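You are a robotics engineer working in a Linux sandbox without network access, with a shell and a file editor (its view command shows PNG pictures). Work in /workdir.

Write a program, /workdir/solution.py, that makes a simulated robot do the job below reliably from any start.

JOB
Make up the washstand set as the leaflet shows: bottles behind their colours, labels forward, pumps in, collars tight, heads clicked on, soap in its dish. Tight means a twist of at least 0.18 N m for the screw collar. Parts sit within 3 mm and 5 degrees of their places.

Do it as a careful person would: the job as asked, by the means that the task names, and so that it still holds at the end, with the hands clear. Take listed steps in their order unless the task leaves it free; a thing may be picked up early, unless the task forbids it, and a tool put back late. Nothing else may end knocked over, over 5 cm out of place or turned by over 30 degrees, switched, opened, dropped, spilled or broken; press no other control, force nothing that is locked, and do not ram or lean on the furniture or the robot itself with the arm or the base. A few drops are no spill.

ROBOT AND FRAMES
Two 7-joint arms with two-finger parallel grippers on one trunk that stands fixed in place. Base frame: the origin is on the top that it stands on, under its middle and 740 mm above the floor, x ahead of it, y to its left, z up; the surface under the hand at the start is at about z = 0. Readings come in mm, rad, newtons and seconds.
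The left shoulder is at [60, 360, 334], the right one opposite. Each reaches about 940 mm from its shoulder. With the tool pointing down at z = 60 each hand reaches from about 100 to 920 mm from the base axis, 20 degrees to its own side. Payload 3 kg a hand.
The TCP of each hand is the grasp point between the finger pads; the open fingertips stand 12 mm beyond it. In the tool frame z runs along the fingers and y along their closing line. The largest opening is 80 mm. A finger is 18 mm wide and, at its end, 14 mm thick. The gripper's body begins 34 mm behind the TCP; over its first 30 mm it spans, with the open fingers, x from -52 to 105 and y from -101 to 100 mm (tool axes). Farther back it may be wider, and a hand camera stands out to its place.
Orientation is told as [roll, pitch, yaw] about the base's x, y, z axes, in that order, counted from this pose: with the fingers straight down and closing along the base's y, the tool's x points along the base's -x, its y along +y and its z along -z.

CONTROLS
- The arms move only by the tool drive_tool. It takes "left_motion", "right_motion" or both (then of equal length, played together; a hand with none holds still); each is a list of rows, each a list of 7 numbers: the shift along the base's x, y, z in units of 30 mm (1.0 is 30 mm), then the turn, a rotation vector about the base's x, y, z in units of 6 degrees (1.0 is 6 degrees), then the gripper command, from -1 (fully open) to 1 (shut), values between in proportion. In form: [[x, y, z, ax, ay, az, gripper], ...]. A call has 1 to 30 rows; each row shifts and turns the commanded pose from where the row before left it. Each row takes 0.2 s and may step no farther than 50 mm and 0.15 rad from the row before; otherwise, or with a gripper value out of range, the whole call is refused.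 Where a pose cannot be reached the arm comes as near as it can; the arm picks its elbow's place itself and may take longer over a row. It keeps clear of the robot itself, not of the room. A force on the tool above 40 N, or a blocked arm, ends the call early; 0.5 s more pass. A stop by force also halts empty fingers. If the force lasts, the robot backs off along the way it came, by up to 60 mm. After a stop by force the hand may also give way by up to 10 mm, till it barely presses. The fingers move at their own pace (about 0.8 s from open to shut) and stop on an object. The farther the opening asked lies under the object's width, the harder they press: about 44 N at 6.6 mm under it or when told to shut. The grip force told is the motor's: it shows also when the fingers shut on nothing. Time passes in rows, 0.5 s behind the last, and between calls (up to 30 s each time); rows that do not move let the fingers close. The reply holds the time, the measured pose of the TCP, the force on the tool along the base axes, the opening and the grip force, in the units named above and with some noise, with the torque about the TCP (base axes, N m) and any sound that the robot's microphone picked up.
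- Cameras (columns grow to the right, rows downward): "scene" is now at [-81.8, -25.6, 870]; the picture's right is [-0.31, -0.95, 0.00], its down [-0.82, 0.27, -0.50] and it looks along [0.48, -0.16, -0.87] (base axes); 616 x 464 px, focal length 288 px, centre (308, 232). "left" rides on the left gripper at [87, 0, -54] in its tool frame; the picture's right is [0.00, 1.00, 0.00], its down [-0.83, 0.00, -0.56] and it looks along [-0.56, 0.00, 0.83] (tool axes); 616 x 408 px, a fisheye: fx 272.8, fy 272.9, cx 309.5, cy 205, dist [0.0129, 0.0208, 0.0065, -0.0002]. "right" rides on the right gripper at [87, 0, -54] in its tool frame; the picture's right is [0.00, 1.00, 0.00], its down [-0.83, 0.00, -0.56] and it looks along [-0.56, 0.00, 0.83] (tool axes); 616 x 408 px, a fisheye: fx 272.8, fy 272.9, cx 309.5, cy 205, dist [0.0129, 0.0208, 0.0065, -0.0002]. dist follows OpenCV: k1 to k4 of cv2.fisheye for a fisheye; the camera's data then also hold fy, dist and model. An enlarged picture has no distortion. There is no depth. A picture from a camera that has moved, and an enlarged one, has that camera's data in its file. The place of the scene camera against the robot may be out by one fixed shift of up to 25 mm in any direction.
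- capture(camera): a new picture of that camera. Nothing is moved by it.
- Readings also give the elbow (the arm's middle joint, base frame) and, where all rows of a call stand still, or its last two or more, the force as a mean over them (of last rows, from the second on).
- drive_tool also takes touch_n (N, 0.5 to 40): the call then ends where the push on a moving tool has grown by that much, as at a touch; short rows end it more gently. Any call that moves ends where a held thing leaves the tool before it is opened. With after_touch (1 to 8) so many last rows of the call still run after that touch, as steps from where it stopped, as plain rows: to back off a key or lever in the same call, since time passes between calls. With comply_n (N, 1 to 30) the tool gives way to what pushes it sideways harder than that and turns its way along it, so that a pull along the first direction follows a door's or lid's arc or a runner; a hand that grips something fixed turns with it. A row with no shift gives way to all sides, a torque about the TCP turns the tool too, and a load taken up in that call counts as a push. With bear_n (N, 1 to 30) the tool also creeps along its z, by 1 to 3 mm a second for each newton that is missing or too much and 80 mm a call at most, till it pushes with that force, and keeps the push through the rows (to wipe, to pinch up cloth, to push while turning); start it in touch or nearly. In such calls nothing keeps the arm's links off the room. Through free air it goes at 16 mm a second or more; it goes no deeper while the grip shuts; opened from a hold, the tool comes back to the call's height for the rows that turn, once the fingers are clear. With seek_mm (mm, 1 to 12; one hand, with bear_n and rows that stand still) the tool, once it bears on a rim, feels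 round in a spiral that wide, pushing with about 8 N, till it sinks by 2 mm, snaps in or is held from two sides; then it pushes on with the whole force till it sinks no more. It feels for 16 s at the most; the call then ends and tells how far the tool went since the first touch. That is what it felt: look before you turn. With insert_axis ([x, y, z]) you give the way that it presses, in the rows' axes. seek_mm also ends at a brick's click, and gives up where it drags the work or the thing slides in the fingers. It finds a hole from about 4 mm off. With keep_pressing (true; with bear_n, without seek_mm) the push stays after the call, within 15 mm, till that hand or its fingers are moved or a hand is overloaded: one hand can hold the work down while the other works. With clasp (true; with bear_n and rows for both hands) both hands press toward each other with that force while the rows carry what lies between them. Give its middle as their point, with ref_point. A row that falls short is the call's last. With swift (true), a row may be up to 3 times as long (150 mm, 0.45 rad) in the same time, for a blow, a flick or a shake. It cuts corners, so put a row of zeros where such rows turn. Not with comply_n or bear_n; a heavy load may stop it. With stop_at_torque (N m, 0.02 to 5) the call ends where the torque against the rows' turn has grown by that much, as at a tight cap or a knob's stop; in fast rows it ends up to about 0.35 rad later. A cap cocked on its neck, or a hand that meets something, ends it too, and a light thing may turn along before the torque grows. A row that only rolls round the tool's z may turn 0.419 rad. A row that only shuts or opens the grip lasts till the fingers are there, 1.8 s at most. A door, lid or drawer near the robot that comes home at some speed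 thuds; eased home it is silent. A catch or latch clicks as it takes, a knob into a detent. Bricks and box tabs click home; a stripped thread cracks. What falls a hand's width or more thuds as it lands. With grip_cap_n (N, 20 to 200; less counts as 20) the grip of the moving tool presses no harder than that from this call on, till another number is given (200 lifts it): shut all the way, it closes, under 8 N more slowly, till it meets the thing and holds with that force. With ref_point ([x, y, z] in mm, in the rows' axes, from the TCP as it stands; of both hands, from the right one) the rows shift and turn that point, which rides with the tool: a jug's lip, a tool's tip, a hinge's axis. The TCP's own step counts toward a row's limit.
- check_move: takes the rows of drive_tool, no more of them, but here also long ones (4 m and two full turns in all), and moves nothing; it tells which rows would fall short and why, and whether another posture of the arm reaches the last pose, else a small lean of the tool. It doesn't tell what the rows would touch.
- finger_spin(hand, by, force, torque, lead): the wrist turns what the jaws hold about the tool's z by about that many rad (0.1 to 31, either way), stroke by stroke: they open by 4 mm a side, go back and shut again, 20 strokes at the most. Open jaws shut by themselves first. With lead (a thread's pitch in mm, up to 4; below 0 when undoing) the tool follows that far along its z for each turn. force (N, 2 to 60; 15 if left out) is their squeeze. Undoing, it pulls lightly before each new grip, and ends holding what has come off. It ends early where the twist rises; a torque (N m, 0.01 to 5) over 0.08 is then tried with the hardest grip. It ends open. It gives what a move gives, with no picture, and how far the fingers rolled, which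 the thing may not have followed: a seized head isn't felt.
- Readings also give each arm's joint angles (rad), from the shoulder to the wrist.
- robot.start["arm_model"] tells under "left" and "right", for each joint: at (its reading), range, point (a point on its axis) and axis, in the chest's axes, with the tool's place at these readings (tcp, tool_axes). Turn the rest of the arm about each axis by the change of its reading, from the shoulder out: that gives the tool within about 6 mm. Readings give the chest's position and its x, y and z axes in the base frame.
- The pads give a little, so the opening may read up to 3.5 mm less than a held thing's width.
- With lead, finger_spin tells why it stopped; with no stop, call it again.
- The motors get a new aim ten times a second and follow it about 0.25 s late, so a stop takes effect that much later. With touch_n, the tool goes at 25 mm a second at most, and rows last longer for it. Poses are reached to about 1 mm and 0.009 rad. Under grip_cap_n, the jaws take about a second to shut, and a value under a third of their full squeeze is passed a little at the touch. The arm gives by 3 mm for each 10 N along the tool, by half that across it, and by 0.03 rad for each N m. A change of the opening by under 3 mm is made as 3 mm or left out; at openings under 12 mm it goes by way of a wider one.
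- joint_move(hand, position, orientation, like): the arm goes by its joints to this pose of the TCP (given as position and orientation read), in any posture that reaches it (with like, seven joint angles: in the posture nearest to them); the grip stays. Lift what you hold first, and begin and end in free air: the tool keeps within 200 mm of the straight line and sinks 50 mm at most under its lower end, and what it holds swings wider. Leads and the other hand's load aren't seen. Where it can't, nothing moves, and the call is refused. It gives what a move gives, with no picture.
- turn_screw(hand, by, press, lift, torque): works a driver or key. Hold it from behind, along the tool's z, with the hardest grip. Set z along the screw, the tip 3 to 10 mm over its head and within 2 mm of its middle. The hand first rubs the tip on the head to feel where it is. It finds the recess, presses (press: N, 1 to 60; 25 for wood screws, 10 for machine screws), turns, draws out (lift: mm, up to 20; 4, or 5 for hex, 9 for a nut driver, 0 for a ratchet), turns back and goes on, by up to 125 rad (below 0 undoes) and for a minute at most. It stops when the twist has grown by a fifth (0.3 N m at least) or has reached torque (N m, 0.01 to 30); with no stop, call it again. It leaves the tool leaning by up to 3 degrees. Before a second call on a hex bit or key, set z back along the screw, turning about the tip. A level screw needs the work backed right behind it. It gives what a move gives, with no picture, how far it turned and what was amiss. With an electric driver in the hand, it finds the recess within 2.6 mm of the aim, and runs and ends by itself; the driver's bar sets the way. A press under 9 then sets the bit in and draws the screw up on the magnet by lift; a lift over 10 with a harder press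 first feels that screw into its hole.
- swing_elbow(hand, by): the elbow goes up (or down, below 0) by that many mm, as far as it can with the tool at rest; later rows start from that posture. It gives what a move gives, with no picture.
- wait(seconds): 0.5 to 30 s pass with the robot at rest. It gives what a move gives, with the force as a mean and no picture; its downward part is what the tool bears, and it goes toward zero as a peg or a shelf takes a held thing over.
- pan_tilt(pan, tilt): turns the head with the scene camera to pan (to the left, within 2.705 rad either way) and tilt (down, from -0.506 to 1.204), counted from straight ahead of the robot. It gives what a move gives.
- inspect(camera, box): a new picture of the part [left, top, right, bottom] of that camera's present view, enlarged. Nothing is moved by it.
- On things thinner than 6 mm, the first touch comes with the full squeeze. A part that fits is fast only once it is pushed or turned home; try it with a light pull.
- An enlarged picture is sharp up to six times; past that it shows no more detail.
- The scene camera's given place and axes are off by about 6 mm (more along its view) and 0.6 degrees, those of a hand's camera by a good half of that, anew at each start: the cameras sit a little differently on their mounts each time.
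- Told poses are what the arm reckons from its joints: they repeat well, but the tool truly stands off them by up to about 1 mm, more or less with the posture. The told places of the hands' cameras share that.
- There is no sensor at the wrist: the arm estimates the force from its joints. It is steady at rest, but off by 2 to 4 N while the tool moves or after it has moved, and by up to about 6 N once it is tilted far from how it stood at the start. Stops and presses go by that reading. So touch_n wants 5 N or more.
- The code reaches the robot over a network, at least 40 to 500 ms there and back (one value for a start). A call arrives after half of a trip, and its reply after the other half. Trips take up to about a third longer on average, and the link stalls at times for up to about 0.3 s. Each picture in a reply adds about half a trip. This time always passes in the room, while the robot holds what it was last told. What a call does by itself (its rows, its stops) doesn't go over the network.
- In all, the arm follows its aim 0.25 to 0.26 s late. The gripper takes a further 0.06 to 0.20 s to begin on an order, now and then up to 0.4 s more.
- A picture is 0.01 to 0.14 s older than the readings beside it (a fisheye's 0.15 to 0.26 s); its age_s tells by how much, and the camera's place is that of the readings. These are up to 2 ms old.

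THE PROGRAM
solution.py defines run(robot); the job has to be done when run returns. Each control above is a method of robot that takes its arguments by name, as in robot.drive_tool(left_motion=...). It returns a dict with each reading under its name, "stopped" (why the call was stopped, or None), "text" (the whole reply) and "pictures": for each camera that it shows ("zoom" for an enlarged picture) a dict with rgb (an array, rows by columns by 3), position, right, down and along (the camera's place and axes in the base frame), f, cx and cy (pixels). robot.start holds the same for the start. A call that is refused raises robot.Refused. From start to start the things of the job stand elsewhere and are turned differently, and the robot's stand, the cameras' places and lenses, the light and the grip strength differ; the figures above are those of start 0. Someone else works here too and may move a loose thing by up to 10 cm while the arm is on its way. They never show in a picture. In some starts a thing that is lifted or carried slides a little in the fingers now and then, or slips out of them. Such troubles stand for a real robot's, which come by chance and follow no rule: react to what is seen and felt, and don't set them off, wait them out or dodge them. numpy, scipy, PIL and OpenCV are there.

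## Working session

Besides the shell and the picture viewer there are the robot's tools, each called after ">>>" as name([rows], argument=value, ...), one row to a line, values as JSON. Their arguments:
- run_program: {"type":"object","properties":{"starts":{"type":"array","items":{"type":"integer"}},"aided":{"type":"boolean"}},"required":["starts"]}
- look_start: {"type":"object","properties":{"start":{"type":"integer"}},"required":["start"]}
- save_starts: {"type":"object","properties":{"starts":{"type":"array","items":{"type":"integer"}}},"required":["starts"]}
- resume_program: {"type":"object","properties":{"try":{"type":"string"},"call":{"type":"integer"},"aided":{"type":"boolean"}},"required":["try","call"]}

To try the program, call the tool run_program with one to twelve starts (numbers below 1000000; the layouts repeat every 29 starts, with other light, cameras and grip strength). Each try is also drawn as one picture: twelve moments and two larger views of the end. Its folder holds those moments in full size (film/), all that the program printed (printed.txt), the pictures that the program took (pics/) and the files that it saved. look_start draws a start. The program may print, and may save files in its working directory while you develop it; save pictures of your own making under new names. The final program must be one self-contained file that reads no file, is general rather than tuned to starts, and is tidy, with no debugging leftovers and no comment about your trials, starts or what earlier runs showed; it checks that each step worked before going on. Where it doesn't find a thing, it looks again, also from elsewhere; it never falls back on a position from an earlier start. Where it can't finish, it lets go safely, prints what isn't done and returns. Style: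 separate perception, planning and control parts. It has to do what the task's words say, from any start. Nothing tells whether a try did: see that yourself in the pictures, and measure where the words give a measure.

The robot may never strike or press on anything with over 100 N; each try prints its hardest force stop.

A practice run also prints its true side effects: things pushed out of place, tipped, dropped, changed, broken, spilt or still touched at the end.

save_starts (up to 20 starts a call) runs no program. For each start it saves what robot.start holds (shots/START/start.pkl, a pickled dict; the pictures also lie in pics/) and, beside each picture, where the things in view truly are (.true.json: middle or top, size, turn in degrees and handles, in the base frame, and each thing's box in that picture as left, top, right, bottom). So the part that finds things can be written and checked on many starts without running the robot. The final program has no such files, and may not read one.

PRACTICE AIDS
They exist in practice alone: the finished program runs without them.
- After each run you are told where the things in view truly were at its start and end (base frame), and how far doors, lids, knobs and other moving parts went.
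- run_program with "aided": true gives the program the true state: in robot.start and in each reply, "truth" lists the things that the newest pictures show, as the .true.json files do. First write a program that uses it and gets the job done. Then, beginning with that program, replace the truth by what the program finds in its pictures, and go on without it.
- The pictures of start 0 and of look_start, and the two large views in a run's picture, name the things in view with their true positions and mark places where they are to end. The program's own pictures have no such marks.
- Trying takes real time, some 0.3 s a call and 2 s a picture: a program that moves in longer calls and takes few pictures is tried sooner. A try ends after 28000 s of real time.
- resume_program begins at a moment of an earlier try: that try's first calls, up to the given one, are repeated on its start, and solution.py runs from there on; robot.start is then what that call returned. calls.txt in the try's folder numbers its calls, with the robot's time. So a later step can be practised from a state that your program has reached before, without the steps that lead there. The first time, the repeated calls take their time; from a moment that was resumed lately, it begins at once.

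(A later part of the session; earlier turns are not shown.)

```bash
cd /workdir && cat src/p4_plan.py
```

```text
# ======================================================================================
# Planning
# ======================================================================================

SHOULDER, LEFT_SHOULDER = np.array([[60.0, -360.0, 334.0], [60.0, 360.0, 334.0]])
JOINT_RANGE = np.array([[-2.862, -1.728, -2.862, 0.105, -2.862, -0.576, -3.648],
                        [2.862, 1.728, 2.862, 3.037, 2.862, 3.124, 2.077]])
JOINT_RESERVE = np.array([0.1, 0.1, 0.1, 0.02, 0.1, 0.08, 0.08])
PAD_DEPTH = 3.0              # the pads' middle lies this far beyond the TCP
FOOT_ROOM = 23.0             # the robot refuses to bring its hand nearer than this to the arm's foot
FAR = 60.0                   # clearances beyond this count alike


def azimuth_of(points):
    return np.arctan2(points[..., 1] - SHOULDER[1], points[..., 0] - SHOULDER[0])


def radius_of(points):
    return np.linalg.norm(points[..., :2] - SHOULDER[:2], axis=-1)


def heading_of(tool):
    return np.arctan2(-tool[..., 0, 1], tool[..., 1, 1])


def distances(tools, tool):
    """How far tool poses are from one pose, in mm; a turn counts by what it does to the hand's ends."""
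    return np.linalg.norm((tools - tool)[..., :3, :], axis=-2) @ (100, 100, 0, 1)


def arm_frames(joints):
    """The tool's pose, the elbow, the wrist and the wrist's bending axis for rows of joint angles."""
    q1, q2, q3, q4, q5, q6, q7 = joints.T
    upper_arm = turn(2, q1) @ turn(1, q2) @ turn(2, q3)
    forearm = upper_arm @ turn(1, q4)
    hand = forearm @ turn(2, q5) @ turn(1, q6)
    elbow = SHOULDER + upper_arm @ (82.5, 0, 316)
    wrist = elbow + forearm @ (-82.5, 0, 384)
    return make_pose(wrist + hand @ (-88, 0, 207), hand @ turn(2, q7)), elbow, wrist, hand[..., 1]


def own_gaps(joints):
    """How much room the forearm and the hand leave to the arm's own shoulder and column."""
    tools, elbow, wrist, axis = arm_frames(joints)
    hinge = 72 * turn(2, joints[:, 0])[:, :, 1]
    shoulder = SHOULDER + np.stack([hinge, -hinge] + [0 * hinge - drop * UP for drop in (0, 80, 160)])
    balls = [(0.75 * wrist + 0.25 * elbow + 80 * axis, 104), (wrist + 60 * axis, 143), (wrist - 45 * axis, 124)]
    balls += [(tools[:, :3] @ (*centre, 1), reach) for centre, reach in (
        ((0, 0, -215), 146), ((0, 75, -75), 144), ((0, -75, -75), 144), ((90, 0, -65), 134))]
    return np.min([np.linalg.norm(shoulder - centre, axis=2).min(0) - reach for centre, reach in balls], 0)


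def postures(tools):
    """For each tool pose the easiest joint angles that reach it, and how strained they are (inf: none do).

    The last joint is tried all over its range; the other six then follow in closed form.
    """
    if len(tools) > 300:
        return tuple(map(np.concatenate, zip(*map(postures, np.array_split(tools, 2)))))
    tip, middle = tools[:, :3, 3], JOINT_RANGE.mean(0)
    q7 = (azimuth_of(tip) - heading_of(tools))[:, None] + np.tile(np.arange(-180, 180, 6) * DEG, 2)
    branch = np.repeat((1, -1), q7.shape[1] // 2)
    hand = tools[:, None, :3, :3] @ turn(2, -q7)
    span = tip[:, None] - hand @ (-88, 0, 207) - SHOULDER
    upper, lower = np.hypot(82.5, 316), np.hypot(82.5, 384)
    with np.errstate(invalid='ignore'):
        q4 = (np.arccos(((span ** 2).sum(2) - upper ** 2 - lower ** 2) / (2 * upper * lower))
              + np.arctan2(82.5, 316) + np.arctan2(82.5, 384))
        in_forearm = turn(1, -q4) @ (82.5, 0, 316) + (-82.5, 0, 384)
        x, y, z = np.einsum('nkij,nki->jnk', hand, span)
        q6 = branch * np.arccos(in_forearm[..., 2] / np.hypot(x, z)) - np.arctan2(x, z)
        q5 = np.arctan2(0, in_forearm[..., 0]) - np.arctan2(y, x * np.cos(q6) + z * np.sin(q6))
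        arm = hand @ turn(1, -q6) @ turn(2, -q5) @ turn(1, -q4)
        side = np.where(arm[..., 2, 0] > 0, -1, 1)
        q1 = np.arctan2(side * arm[..., 1, 2], side * arm[..., 0, 2])
        q2 = side * np.arccos(np.clip(arm[..., 2, 2], -1, 1))
        q3 = np.arctan2(side * arm[..., 2, 1], -side * arm[..., 2, 0])
        joints = middle + wrap(np.stack([q1, q2, q3, q4, q5, q6, q7], -1) - middle)
        spare = np.minimum(joints - JOINT_RANGE[0], JOINT_RANGE[1] - joints) / JOINT_RESERVE
        strain = (2 * ramp(spare, 4, 1).sum(2) + 0.4 * q3 ** 2 + joints[..., 4] ** 2
                  + 20 * ramp((arm @ (82.5, 0, 316))[..., 2], 200, 0))
        strain[~(spare > 1).all(2)] = np.inf
    live = np.isfinite(strain)
    room = own_gaps(joints[live])
    strain[live] += np.where(room > 2, 2 * ramp(room, 30, 0), np.inf)
    rows, best = np.arange(len(tools)), strain.argmin(1)
    return np.nan_to_num(joints[rows, best]), strain[rows, best]


def box_gaps(tools, boxes, points, as_drums=False, far=FAR):
    """For each tool pose, the least distance from the boxes that ride on it to the points."""
    gaps = np.full(len(tools), far)
    boxes = np.array(boxes, np.float32)
    low, high = boxes[:, 0].min(0) - far, boxes[:, 1].max(0) + far
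    for index, tool in enumerate(tools):
        local = ((points - tool[:3, 3]) @ tool[:3, :3]).astype(np.float32)
        if as_drums:
            local[:, 0], local[:, 1] = np.hypot(local[:, 0], local[:, 1]), 0
        local = local[((local > low) & (local < high)).all(1)]
        if len(local):
            beyond = np.maximum(boxes[:, 0, None] - local, local - boxes[:, 1, None])
            distances = np.linalg.norm(np.maximum(beyond, 0), axis=2) + np.minimum(beyond.max(2), 0)
            gaps[index] = min(far, distances.min())
    return gaps


def forearm_gaps(joints, points):
    """For each posture, the least distance to the points from the wrist's hub, a drum, and from the forearm."""
    def squares(centres):
        return (centres ** 2).sum(1)[:, None] + (points ** 2).sum(1) - 2 * centres @ points.T
    _, elbow, wrist, axis = arm_frames(joints)
    hub = wrist + 33 * axis
    along = axis @ points.T - (hub * axis).sum(1)[:, None]
    beyond = np.maximum([np.sqrt(abs(squares(hub) - along ** 2)) - 55, abs(along) - 92], 0)
    gaps = [np.hypot(*beyond).min(1, initial=FAR), hub[:, 2] - 55 * np.hypot(*axis.T[:2]) - 92 * abs(axis[:, 2])]
    for share, aside in ((0.3, 60), (0.3, -40), (0.6, 20), (0.6, -20)):
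        centres = wrist + share * (elbow - wrist) + aside * axis
        gaps += [np.sqrt(squares(centres).min(1, initial=1e6)) - 66, centres[:, 2] - 66]
    return np.min(gaps, 0)


def table_gaps(tools, boxes):
    corners = np.vstack([box_corners(extent) for extent in boxes])
    return (tools[:, 2, :3] @ corners.T).min(1) + tools[:, 2, 3]


class Obstacles:
    """The things that the arm has to miss. Hosts are those that the fingers work on; way is how the hand rises."""

    def __init__(self, scene, without=None, hosts=(), way=UP):
        def skins(group):
            return np.vstack([place(thing.pose, thing.shape.skin) for thing in group])
        self.all, self.foreign = skins(scene.others(without)), skins(scene.others(without, *hosts))
        self.tall = self.all[(self.all[:, 2] > 90) & (radius_of(self.all) > 110)]
        self.foot, self.barred, self.way = skins([scene.foot]), scene.barred, way

    def clearance(self, tools, joints, opening, load=None):
        """The least gap from fingers, hand, forearm and load (its grasp and boxes) to anything."""
        if not len(tools):
            return np.zeros(0)
        low, high = tools[:, :3, 3].min(0), tools[:, :3, 3].max(0)

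        def near(points, reach):
            return points[np.linalg.norm(points - np.clip(points, low, high), axis=1) < reach + FAR]
        fingers = finger_boxes(opening)
        gaps = [box_gaps(tools, fingers, near(self.foreign, 80)), table_gaps(tools, fingers) + 3,
                box_gaps(tools, HAND_BOXES, near(self.all, 180)), table_gaps(tools, HAND_BOXES),
                box_gaps(tools, HAND_BOXES, near(self.foot, 180), far=FAR + FOOT_ROOM) - FOOT_ROOM,
                box_gaps(tools, WRIST_DRUMS, near(self.tall, 300), as_drums=True)]
        if load:
            carried = tools @ inverse(load[0])
            gaps += [box_gaps(carried, load[1], near(self.foreign, 140)), table_gaps(carried, load[1])]
        return np.min(gaps + [forearm_gaps(joints, near(self.tall, 480))], 0)

    def costs(self, tools, opening, rises=(0,), least=2.5):
        """How awkward each tool pose is, also when lifted by the rises; inf where it can't be had."""
        costs = np.zeros(len(tools))
        for rise in rises:
            live = np.flatnonzero(np.isfinite(costs))
            lifted = shifted(tools[live], rise * self.way)
            joints, strain = postures(lifted)
            gaps, reached = np.zeros(len(live)), np.isfinite(strain)
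            gaps[reached] = self.clearance(lifted[reached], joints[reached], opening)
            for tool in self.barred:
                strain += 15 * ramp(distances(lifted, tool), 110, 30)
            costs[live] = np.where(gaps > least, np.maximum(costs[live], strain + 30 / np.maximum(gaps, 1)), np.inf)
        return costs


@dataclass
class Grasps:
    """Ways to hold a part. Those of one family are alike once the part is in its place."""
    poses: np.ndarray        # the tool in the part's frame
    widths: np.ndarray
    families: np.ndarray
    costs: np.ndarray


def tip_drop(lean):
    """How far the fingertips reach below the pads' middle at a lean in degrees."""
    return 9 * np.cos(lean * DEG) + 9.5 * abs(np.sin(lean * DEG))


def grasps_of(kind, cramped=False):
    """The grasps on a standing part, or the wider choice for one that is hard to get at."""
    grips, leans, depths, offsets = kind.grips, kind.leans, (0,), (0,)
    if cramped:
        leans, depths, offsets = range(-32, 57, 3), (0, 4), (-7, 7)
        if not kind.look_alike:
            grips = [(heading + aside, *rest) for heading, *rest in grips for aside in (-5, 0, 5)]
    spout = np.vstack([tube((0, -y, 17.8), (0, -y - 1, 17.8), 3.3) for y in range(13, 36, 3)])
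    rows, families = [], {}
    for (heading, width, y, cost), lean, depth, offset in itertools.product(grips, leans, depths, offsets):
        rotation = tool_rotation(heading * DEG, lean * DEG)
        pads = (0, y, max(kind.grip_height, kind.tip_floor + tip_drop(lean))) + offset * turn(2, heading * DEG)[:, 0]
        pose = make_pose(pads - (PAD_DEPTH + depth) * rotation[:, 2], rotation)
        if kind is HEADS and y == 0 and box_gaps(pose[None], finger_boxes(width), spout)[0] < 1:
            continue
        mirrored = kind.symmetry == 180 and heading >= 180
        family = (heading % kind.symmetry if kind.symmetry else 0, -y if mirrored else y, lean, depth, offset)
        rows.append((pose, width, families.setdefault(family, len(families)), cost + (lean / 18) ** 2 + depth / 2))
    return Grasps(*map(np.array, zip(*rows)))


def fallen_grasps(part):
    """The grasps on a part that has fallen over, with the fingers closing on the level and clear of its floor."""
    axis, rows = part.pose[:3, 2], []
    for point, line, width in part.kind.holds:
        across = part.pose[:3, :3] @ line
        if abs(across[2]) > 0.72:
            continue
        if abs(axis[2]) < 0.7 and not line[2]:
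            across = np.cross(axis, UP)
        for side, lean in itertools.product((0, np.pi), range(-35, 56, 5)):
            rotation, pads = tool_rotation(np.arctan2(-across[0], across[1]) + side, lean * DEG), place(part.pose, point)
            pads[2] = max(pads[2], max(part.floor, 0) + 0.5 + tip_drop(lean))
            tool = make_pose(pads - PAD_DEPTH * rotation[:, 2], rotation)
            rows.append((inverse(part.pose) @ tool, width, 0, (lean / 30) ** 2))
    return Grasps(*map(np.array, zip(*rows)))


def grasp_costs(obstacles, grasps, pose, play, rises, wanted=None):
    """The cost of each grasp on a part at this pose, with the fingers so much wider than the part."""
    tools = pose @ grasps.poses
    usable = np.full(len(tools), True) if wanted is None else wanted
    costs = np.full(len(tools), np.inf)
    for width in set(grasps.widths[usable]):
        group = usable & (grasps.widths == width)
        costs[group] = obstacles.costs(tools[group], min(80, width + play), rises)
    return costs


def best_pairs(grasps, picks, puts):
    """(cost, grasp to pick with, grasp to put down with) for each family, the cheapest first."""
    pairs = []
    for family in set(grasps.families):
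        members = np.flatnonzero(grasps.families == family)
        pick, put = members[picks[members].argmin()], members[puts[members].argmin()]
        pairs.append((picks[pick] + puts[put] + grasps.costs[pick], pick, put))
    return sorted(pair for pair in pairs if np.isfinite(pair[0]))


def routes_over(start, goal):
    """The straight way between two postures, then ways that pass ever higher over the table."""
    yield [start, goal]
    for height, reach in itertools.product((155, 225, 265, 315, 370, 430), (700, 430)):
        overs = arm_frames(np.array([start, goal]))[0]
        overs[:, 2, 3] = np.maximum(overs[:, 2, 3], height)
        radii, outward = radius_of(overs[:, :3, 3]), turn(2, azimuth_of(overs[:, :3, 3]))[:, :, 0]
        overs[:, :3, 3] -= np.maximum(radii - reach, 0)[:, None] * outward
        for _ in range(5):
            joints, strain = postures(overs)
            overs[:, :3, 3] += 25 * (strain > 3)[:, None] * outward
        if np.isfinite(strain).all():
            yield [start, *joints, goal]


def search_route(is_free, start, goal):
    """A way between two postures from two random trees that grow toward easy postures and toward each other."""
    random = np.random.default_rng(0)
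    azimuths = random.uniform(-1.5, 1.7, 300)
    easy, strain = postures(np.array([
        make_pose(place(flat_pose(*SHOULDER[:2], 0, azimuth), random.uniform((280, 0, 100), (600, 0, 450))),
                  tool_rotation(random.uniform(-np.pi, np.pi), random.uniform(-0.4, 0.4))) for azimuth in azimuths]))
    trees = [[[start]], [[goal]]]        # a node is the whole way to it
    for index, target in enumerate(easy[strain < 4]):
        own, other = trees[index % 2], trees[1 - index % 2]
        for _ in range(4):
            way = min(own, key=lambda way: np.linalg.norm(way[-1] - target))
            step = way[-1] + random.uniform(0.15, 0.9) * unit(unit(target - way[-1]) + random.normal(0, 0.25, 7))
            if not is_free([way[-1], step]):
                break
            own.append(way + [step])
            rest = min(other, key=lambda way: np.linalg.norm(way[-1] - step))
            if is_free([step, rest[-1]]):
                route = own[-1] + rest[::-1]
                return route[::-1] if index % 2 else route
    return None


def way_out(is_free, room, start):
    """Postures that lead out of a cramped one, by small random steps toward more room, height and ease."""
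    def ease(joints):
        tools = arm_frames(joints)[0]
        return (np.minimum(room(tools, joints), 35) + 0.5 * np.minimum(own_gaps(joints), 35)
                + 0.25 * np.minimum(tools[:, 2, 3], 280) + 0.15 * np.minimum(radius_of(tools[:, :3, 3]), 360)
< truncated lines 289-315 >
...he arm itself.

    If it can, the route passes over the height of a bottle, since a bottle may not be where it was seen.
    """
    def room(tools, joints):
        return obstacles.clearance(tools, joints, opening, load)
    start = np.clip(start, JOINT_RANGE[0] + 0.015, JOINT_RANGE[1] - 0.015)
    ends = np.array([start, goal])
    end_tools = arm_frames(ends)[0]
    end_gaps, own_room = room(end_tools, ends), min(0, own_gaps(ends).min() - 1)
    steepest = min(np.cos(50 * DEG), -end_tools[:, 2, 2].max() - 0.1)
    lowest = table_gaps(end_tools @ inverse(load[0]), load[1]) if load else end_tools[:, 2, 3] - 12
    hang = (end_tools[:, 2, 3] - lowest).max()

    def is_free(route):
        samples = np.vstack([np.linspace(a, b, 2 + int((abs(b - a) / (*6 * [0.05], 0.15)).max()))
                             for a, b in zip(route, route[1:])])
        tools = arm_frames(samples)[0]
        under_way = np.linalg.norm(tools[:, None, :2, 3] - end_tools[:, :2, 3], axis=2).min(1) > 40
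        if (((samples < JOINT_RANGE[0] + 0.01) | (samples > JOINT_RANGE[1] - 0.01)).any()
                or own_gaps(samples).min() < own_room or -tools[:, 2, 2].max() < steepest
                or (tools[under_way, 2, 3] - hang < floor).any()):
            return False
        wanted = np.minimum(end_gaps, 0.7 * end_gaps) + margin / 300 * distances(tools[:, None], end_tools) - 2
        wanted = np.minimum(margin, wanted.min(1))
        return all((room(tools[part], samples[part]) >= wanted[part]).all() for part in (np.s_[2::6], np.s_[:]))

    for floor, margin in ((NECK_TOP + 12, 25), (0, 25), (0, 9)):
        route = next(filter(is_free, routes_over(start, goal)), None)
        if not route and not floor:
            out, home = (way_out(is_free, room, end) for end in ends)
            middle = next(filter(is_free, routes_over(out[-1], home[-1])), None) or search_route(is_free, out[-1], home[-1])
            route = middle and out[:-1] + middle + home[-2::-1]
        if route:
            return shortened(route, is_free)
    raise NoWay('there is no free way for the arm')


def view_poses(target, distance, headings, leans):
    """Tool poses from which the camera has the target in the part of its view that is free of the fingers."""
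    rotations = np.array([tool_rotation(heading, lean) for heading in headings for lean in leans])
    sight = np.array([-np.sin(24 * DEG), 0, np.cos(24 * DEG)])
    return make_pose(target - rotations @ (CAMERA_IN_TOOL[:3, 3] + distance * sight), rotations)


def survey_poses(variant):
    """Tool poses high over the table whose pictures together show all of it. Each variant has its own."""
    stations = [(-62, 21), (-40, -6), (-18, 21), (4, -6), (26, 21), (44, -6), (70, -2), (70, 21)]
    aside, reach, height = [(0, 330, 380), (-10, 390, 370), (8, 360, 340)][variant % 3]
    return [make_pose(place(flat_pose(*SHOULDER[:2], 0, (azimuth + aside) * DEG), (reach, 0, height)),
                      tool_rotation((azimuth + aside) * DEG, lean * DEG)) for azimuth, lean in stations]


def plan_view(scene, joints, points, distance=230, heading=None, leans=(-10, 5, 20, 35), lowest=175, normals=None):
    """A tool pose near the present posture with a clear view of the points, about from the heading if given.

    Points that have normals are only seen from the side that they face.
    """
    headings = np.arange(0, 360, 30) * DEG if heading is None else heading + np.arange(-45, 46, 15) * DEG
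    obstacles, screens, best = Obstacles(scene), scene.screens(), (np.inf, None)
    for farther in (0, 60, 130):
        tools = view_poses(points.mean(0), distance + farther, headings, np.array(leans) * DEG)
        costs = obstacles.costs(tools, 80, least=18) + np.where(tools[:, 2, 3] < lowest, np.inf, farther / 15)
        costs += 0.5 * np.linalg.norm(postures(tools)[0] - joints, axis=1) + 20 * ramp(tools[:, 0, 3], 100, 0)
        if heading is not None:
            costs += 4 * abs(wrap(heading_of(tools) - heading))
        for cost, tool in zip(costs[costs < best[0]], tools[costs < best[0]]):
            eye = place(tool, CAMERA_IN_TOOL[:3, 3])
            unseen = blocked(eye, points + 0.1 * (eye - points), screens)
            if normals is not None:
                unseen |= (unit(eye - points) * normals).sum(1) < 0.3
            if unseen.mean() < 0.85 and cost + 30 * unseen.mean() < best[0]:
                best = (cost + 30 * unseen.mean(), tool)
    if best[1] is None:
        raise Trouble('there is no place to look from')
    return best[1]


PICK_PLAY, PUT_PLAY = 16, 10         # by so much the fingers open wider than the part
LOW_HOVER = 10
DETOUR = 14                          # the cost of putting a part down on its way


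@dataclass
class Transfer:
    """A way to take a part: the tool in the part's frame when it grips, and as it counts from then on."""
    cost: float
    part: Thing
    pick: np.ndarray
    put: np.ndarray
    width: float
    direct: bool = True      # the part can go on to its seat without being put down
    cramped: bool = False    # the hand has room only close to the grasp

    @property
    def hover(self):
        return LOW_HOVER if self.cramped else HOVER

    @property
    def lift(self):
        return LOW_HOVER if self.cramped else self.part.kind.lift


def pick_costs(scene, part, grasps, hosts, wanted=None, cramped=False):
    hosts = [part] + [host for host in hosts if np.linalg.norm((host.middle - part.middle)[:2]) < host.shape.radius]
    rises = (0, LOW_HOVER) if cramped else {0, HOVER, part.kind.lift}
    return grasp_costs(Obstacles(scene, hosts=hosts), grasps, part.pose, PICK_PLAY, rises, wanted)


def put_costs(scene, part, grasps, seat, wanted=None):
    obstacles = Obstacles(scene, part, seat.hosts, seat.way())
    return grasp_costs(obstacles, grasps, seat.goal(), PUT_PLAY, {0, HOVER, seat.rise}, wanted)


def plan_transfers(scene, part, seat):
    """The ways to take an upright part straight to its seat, one for each family of grasps."""
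    grasps = grasps_of(part.kind)
    picks = pick_costs(scene, part, grasps, seat.hosts + seat.sources)
    puts = put_costs(scene, part, grasps, seat, np.isin(grasps.families, grasps.families[np.isfinite(picks)]))
    return [Transfer(cost, part, grasps.poses[pick], grasps.poses[put], grasps.widths[pick])
            for cost, pick, put in best_pairs(grasps, picks, puts)]


def open_places(scene, part, count=5):
    """A few bare places on the table that are easy to reach and far from the other things."""
    things = Obstacles(scene, part).all
    room = cKDTree(things[things[:, 2] < 300, :2]).query(scene.bare)[0]
    merits = (np.minimum(room, 120) - 0.15 * abs(radius_of(scene.bare) - 450)
              - 0.03 * np.linalg.norm(scene.bare - part.pose[:2, 3], axis=1))
    chosen = []
    for index in np.argsort(-merits):
        if room[index] > 50 and all(np.linalg.norm(scene.bare[index] - other) > 60 for other in chosen):
            chosen.append(scene.bare[index])
    return [(*spot, 0) for spot in chosen[:count]]


def ways_to_rest(part, grasp, width):
    """(cost, pose) for the ways in which the table lets a part be put down with this grasp, the best first.

    Best is upright, or so nearly that the part falls onto its foot; next, on its side.
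    """
    fingers, rests = grasp[:3, 2], []
    for cost, down, spare in ((0, -UP, part.kind.rights), (25, unit(fingers * (1, 1, 0)), 15), (50, UP, 0)):
        for miss in range(0, spare + 1, 5) if down @ fingers > -0.5 and down.any() else ():
            below = down + np.tan(miss * DEG) * unit(fingers - (fingers @ down) * down)
            rest = part.shape.resting(unit(below))
            tool = (rest @ grasp)[None]
            fall = max(0, -table_gaps(tool, finger_boxes(width))[0])
            if unit(below) @ fingers > 0.45 and fall < 4 and table_gaps(tool, HAND_BOXES)[0] + fall > 4:
                rests.append((cost + miss / 3 + fall, raised(rest, fall)))
    return rests


def aside_poses(scene, part, grasp, width):
    """(cost, pose) for where a part held by this grasp can be let go: in the open, or a pump in its stand.

    A part that has to lie is laid with its top toward the arm, since it is then easily stood up.
    """
    obstacles, places = Obstacles(scene, part), open_places(scene, part)
    for cost, rest in ways_to_rest(part, grasp, width):
        spots = places
        if part.kind is INSERTS and tilt_of(rest) < DEG:
            spots = [(hole - rest)[:3, 3] for hole in scene.holes() if not scene.part_at(hole[:3, 3], part)]
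        if spots:
            goals = np.array([flat_pose(*spot, yaw * DEG) @ rest for spot in spots for yaw in ALL_ROUND[::2]])
            costs = obstacles.costs(goals @ grasp, min(80, width + PUT_PLAY), (0, part.kind.lift))
            costs += cost + np.repeat(np.arange(len(spots)), len(goals) // len(spots))
            costs += 3 * (goals[:, :3, 2] * turn(2, azimuth_of(goals[:, :3, 3]))[:, :, 0]).sum(1)
            if np.isfinite(costs.min()):
                return [(costs[index], goals[index]) for index in np.argsort(costs)[:np.isfinite(costs).sum()]]
    return []


def plan_aside(scene, part, grasp, width, seat=None):
    """The pose in which to put a part down for a while; if its seat is given, one from which it gets there well."""
    choices = aside_poses(scene, part, grasp, width)[:24]
    if not choices:
        raise Trouble(f'there is no place to put the {part.name} down')
    if seat is None or part.kind is INSERTS or not part.front_known or tilt_of(choices[0][1]) > 20 * DEG:
        return choices[0][1]
    grasps, later, moved = grasps_of(part.kind), copy.copy(scene), copy.copy(part)
    later.things = scene.others(part) + [moved]
    puts = put_costs(scene, part, grasps, seat)
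    wanted = np.isin(grasps.families, grasps.families[np.isfinite(puts)])

    def onward(choice):
        cost, pose = choice
        moved.pose = flat_pose(*pose[:2, 3], 0, yaw_of(pose))
        pairs = best_pairs(grasps, pick_costs(later, moved, grasps, [], wanted), puts)
        return cost + (pairs[0][0] if pairs else 99)
    return min(choices, key=onward)[1]


def hemmed_in(scene, caddy):
    """The small loose parts that will be much harder to grip once the bottles stand in the caddy with their pumps."""
    def cost(state, part):
        grasps = grasps_of(part.kind) if part.upright else fallen_grasps(part)
        return (pick_costs(state, part, grasps, []) + grasps.costs).min()
    later = copy.copy(scene)
    later.things = scene.others(*scene.loose(BOTTLES), *scene.loose(INSERTS))
    for x, (shape, height) in itertools.product(POCKET_X, ((BOTTLE, 0), (INSERT, NECK_TOP))):
        later.add('', shape, caddy.pose @ flat_pose(x, POCKET_Y, POCKET_FLOOR + height))
    return [part for kind in (COLLARS, HEADS, SOAPS) for part in scene.loose(kind)
            if np.linalg.norm(part.middle - caddy.middle) < 240 and cost(later, part) >= max(12, cost(scene, part) + 2)]


def plan_rescue(scene, part, hosts):
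    """The best ways, if there are any, to take a part such that it can be put down in the open, upright if it can."""
    plans = []
    for cramped in (False, True):
        if cramped and (any(plan.cost < 2 * DETOUR + 10 for plan in plans) or part.pose[2, 3] > 100):
            break
        grasps = grasps_of(part.kind, cramped) if part.upright else fallen_grasps(part)
        leans = np.arccos(-grasps.poses[:, 2, 2]) / DEG * part.upright
        costs = pick_costs(scene, part, grasps, hosts, cramped=cramped) + grasps.costs + np.maximum(leans - 40, 0) / 4
        choices = [(costs[index] + rest[0], index) for index in np.argsort(costs)[:min(150, np.isfinite(costs).sum())]
                   for rest in ways_to_rest(part, grasps.poses[index], grasps.widths[index])[:1]]
        for hope, index in sorted(choices)[:25]:
            grasp, width = grasps.poses[index], grasps.widths[index]
            for cost, _ in aside_poses(scene, part, grasp, width)[:1]:
                plans.append(Transfer(costs[index] + cost * (not part.upright) + DETOUR + 10 * cramped,
                                      part, grasp, grasp, width, False, cramped))
            if plans and plans[-1].cramped == cramped and plans[-1].cost < hope + DETOUR + 10 * cramped + 20:
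                break
    return plans


def peep_pose(obstacles, tool, opening, load, points, poor):
    """A pose at or beside the given one from which the load leaves the points in view, unlike the poor ones."""
    away = turn(2, heading_of(tool))[:, 0]
    tools = np.array([spun(shifted(tool, aside * away + up * UP), tool[:3, 3], angle * DEG)
                      for angle in (0, 25, -25, 45, -45)[:5 if poor else 1]
                      for aside, up in ((0, 0), (15, 0), (30, 0), (30, 20), (45, 15), (0, 30), (60, 25))])
    joints, strain = postures(tools)
    gaps = obstacles.clearance(tools, joints, opening, load)
    costs = np.arange(len(tools)) * 0.02 + sum(abs(wrap(heading_of(tools) - heading_of(pose))) < 0.3 for pose in poor)
    for index, pose in enumerate(tools):
        screens = [(pose, hand_screens(opening)), (pose @ inverse(load[0]), np.array(load[1]) + [[-3], [3]])]
        costs[index] += blocked(place(pose, CAMERA_IN_TOOL[:3, 3]), points, screens).mean()
    costs[1:][np.isinf(strain[1:]) | (gaps[1:] < min(8, gaps[0] - 0.5))] = np.inf
    return tools[costs.argmin()]


def plan_strokes(scene, stack, collar):
    """The tool in the collar's frame at the start of a clockwise stroke, and the angle free for the stroke."""
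    grasps, obstacles = grasps_of(COLLARS), Obstacles(scene, hosts=stack)
    grasps.poses = raised(grasps.poses, 1.5)
    tight = flat_pose(*collar.pose[:2, 3], POCKET_FLOOR + COLLAR_TIGHT)
    costs = grasp_costs(obstacles, grasps, tight, 12, (0, HOVER)) + grasps.costs
    wrists = postures(tight @ grasps.poses)[0][:, 6]
    best = (np.inf, None, 0)
    for family in set(grasps.families):
        members = np.flatnonzero(grasps.families == family)
        for first, steps in itertools.product(range(len(members)), (2, 3, 4, 6, 8)):
            span = members[(first - np.arange(steps + 1)) % len(members)]
            cost = costs[span].max() + 30 / steps
            if cost < best[0] and (abs(np.diff(wrists[span])) < 0.7).all():
                best = (cost, grasps.poses[span[0]], steps * 2 * np.pi / len(members))
    if best[1] is None:
        raise Trouble('there is no room to turn the collar')
    return best[1:]


def plan_regrip(scene, stack, start, goal):
    """The grasp, and its width, with which a head on its pump can be turned from one pose to another."""
    grasps, obstacles = grasps_of(HEADS), Obstacles(scene, hosts=stack)
    costs = grasps.costs + sum(grasp_costs(obstacles, grasps, pose, PICK_PLAY, (0, HOVER)) for pose in (start, goal))
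    if np.isinf(costs.min()):
        raise Trouble('there is no room to grip the head on its pump')
    return grasps.poses[costs.argmin()], grasps.widths[costs.argmin()]
```

```bash
cd /workdir && sed -n 292,390p src/p6_job.py
```

```text
    def take(self, plan):
        """Looks at a part from above its grasp, grips it and lifts it."""
        arm, part = self.arm, plan.part
        self.confirm(part, arm.zoom(part.corners, 15))
        tool = part.pose @ plan.pick
        arm.settle(raised(tool, plan.hover))
        self.descend(raised(arm.aim, -plan.hover), part)
        arm.grip(0, grip_cap_n=part.kind.squeeze)
        dbg('width', arm.width, plan.width, arm.reading['right_grip_force'])
        if not -4 < arm.width - plan.width < 2.5:
            self.forget(part)
            raise Trouble(f'the grip missed the {part.name}')
        self.held, self.grasp = part, plan.put
        lifted = raised(arm.aim, plan.lift)
        arm.trace([raised(arm.aim, min(16, plan.lift))], step=4)
        arm.glide(lifted, step=12)

    def see_load(self, also=(), least=LIKELY):
        """Sees how the load sits in the fingers. Tells the picture, which shows some more points too, or None."""
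        arm, part = self.arm, self.held
        if arm.width < 3:
            raise Trouble(f'the {part.name} has left the fingers')
        part.pose = arm.tool @ inverse(self.grasp)
        picture = arm.zoom(np.vstack([part.corners, *also]), 8)
        fit = fit_held(picture, part, self.grasp, self.scene.screens(part))
        dbg('held', part.name, 'score', round(fit.score, 2), 'sharp', round(fit.sharp, 2), 'seen', round(fit.seen, 2), 'slip', (inverse(part.pose) @ fit.pose)[:3, 3], round(angle_between(fit.pose, part.pose) / DEG, 1), vs_truth(part, fit.pose))
        if fit.score < least:
            return None
        part.pose, self.grasp = fit.pose, inverse(fit.pose) @ arm.tool
        return picture

    def bring(self, tool):
        """Takes the loaded hand to a pose; straight there if that is near."""
        if distances(self.arm.tool, tool) > 90:
            self.travel(tool)
        else:
            self.arm.glide(tool, step=12)

    def aim_load(self, seat):
        """Sees how the load sits in the fingers and where its seat is, till it hangs right above that.

        If the load stands out too little from what is behind it, the hand turns for another look.
        """
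        arm, scene, poor = self.arm, self.scene, []
        for _ in range(TRIES + 1):
            over, obstacles = seat.over(self.grasp), Obstacles(scene, self.held, seat.hosts, seat.way())
            self.bring(peep_pose(obstacles, over, arm.width, self.load, seat.landmarks(), poor))
            picture = self.see_load(seat.landmarks(), SURE if len(poor) < 3 else LIKELY)
            if not picture:
                poor.append(arm.aim)
                continue
            seat.refit(picture, scene)
            if np.isinf(obstacles.costs((seat.goal() @ self.grasp)[None], arm.width, (0, seat.rise), -1.5)[0]):
                raise Trouble(f'the {self.held.name} sits badly in the fingers')
            if distances(seat.over(self.grasp), over) < 10:
                arm.settle(seat.over(self.grasp))
                return
        raise Trouble(f'the {self.held.name} is not seen at rest in the fingers')

    def lower(self, rise, way=UP):
        """Lowers the load from so far above its goal till it touches. Tells how far above the goal it then is."""
        arm = self.arm
        bottom = shifted(arm.aim, -(rise + 4) * way)
        if not (rise > 40 and arm.feel(shifted(bottom, 30 * way), step=5)):
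            arm.feel(bottom, step=2.5)
        return arm.tool[2, 3] - bottom[2, 3] - 4

    def grope(self, seat):
        """Lowers the load into its seat. If it lands on the rim, it is lifted and tried a little aside, all round."""
        arm = self.arm
        height = self.lower(seat.rise, seat.way())
        over, rise = raised(arm.aim, 4), height + 4
        for angle in heading_of(over) + np.array((0, 180, 60, 240, 120, 300)) * DEG:
            dbg('touch at', round(height, 1))
            if height < seat.catch:
                break
            arm.trace([raised(arm.aim, 4), shifted(over, 1.7 * turn(2, angle)[:, 0])], step=4)
            height = self.lower(rise)
        return height

    def let_go(self, way=UP):
        """Opens the fingers a little and draws them off upward."""
        arm = self.arm
        if self.held:
            self.held.pose = arm.tool @ inverse(self.grasp)
        self.held = self.grasp = None
        if arm.opening == 0:
            arm.grip(min(80, arm.width + PUT_PLAY + 1))
        arm.glide(shifted(arm.aim, HOVER * way), step=10)

    def put_aside(self, seat=None):
        """Puts the load down in the open, or a pump back into the stand."""
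        scene, part = self.scene, self.held
        if part.kind is INSERTS:
            holes = [self.stand.pose @ flat_pose(x, 0, STAND_TOP, yaw * DEG) for x in STAND_HOLES for yaw in ALL_ROUND]
            holes = np.array([hole for hole in holes if scene.part_at(hole[:3, 3]) in (None, part)])
            costs = Obstacles(scene, part, [self.stand]).costs(holes @ self.grasp, 30, (0, part.kind.lift))
            if not np.isfinite(costs).any():
```

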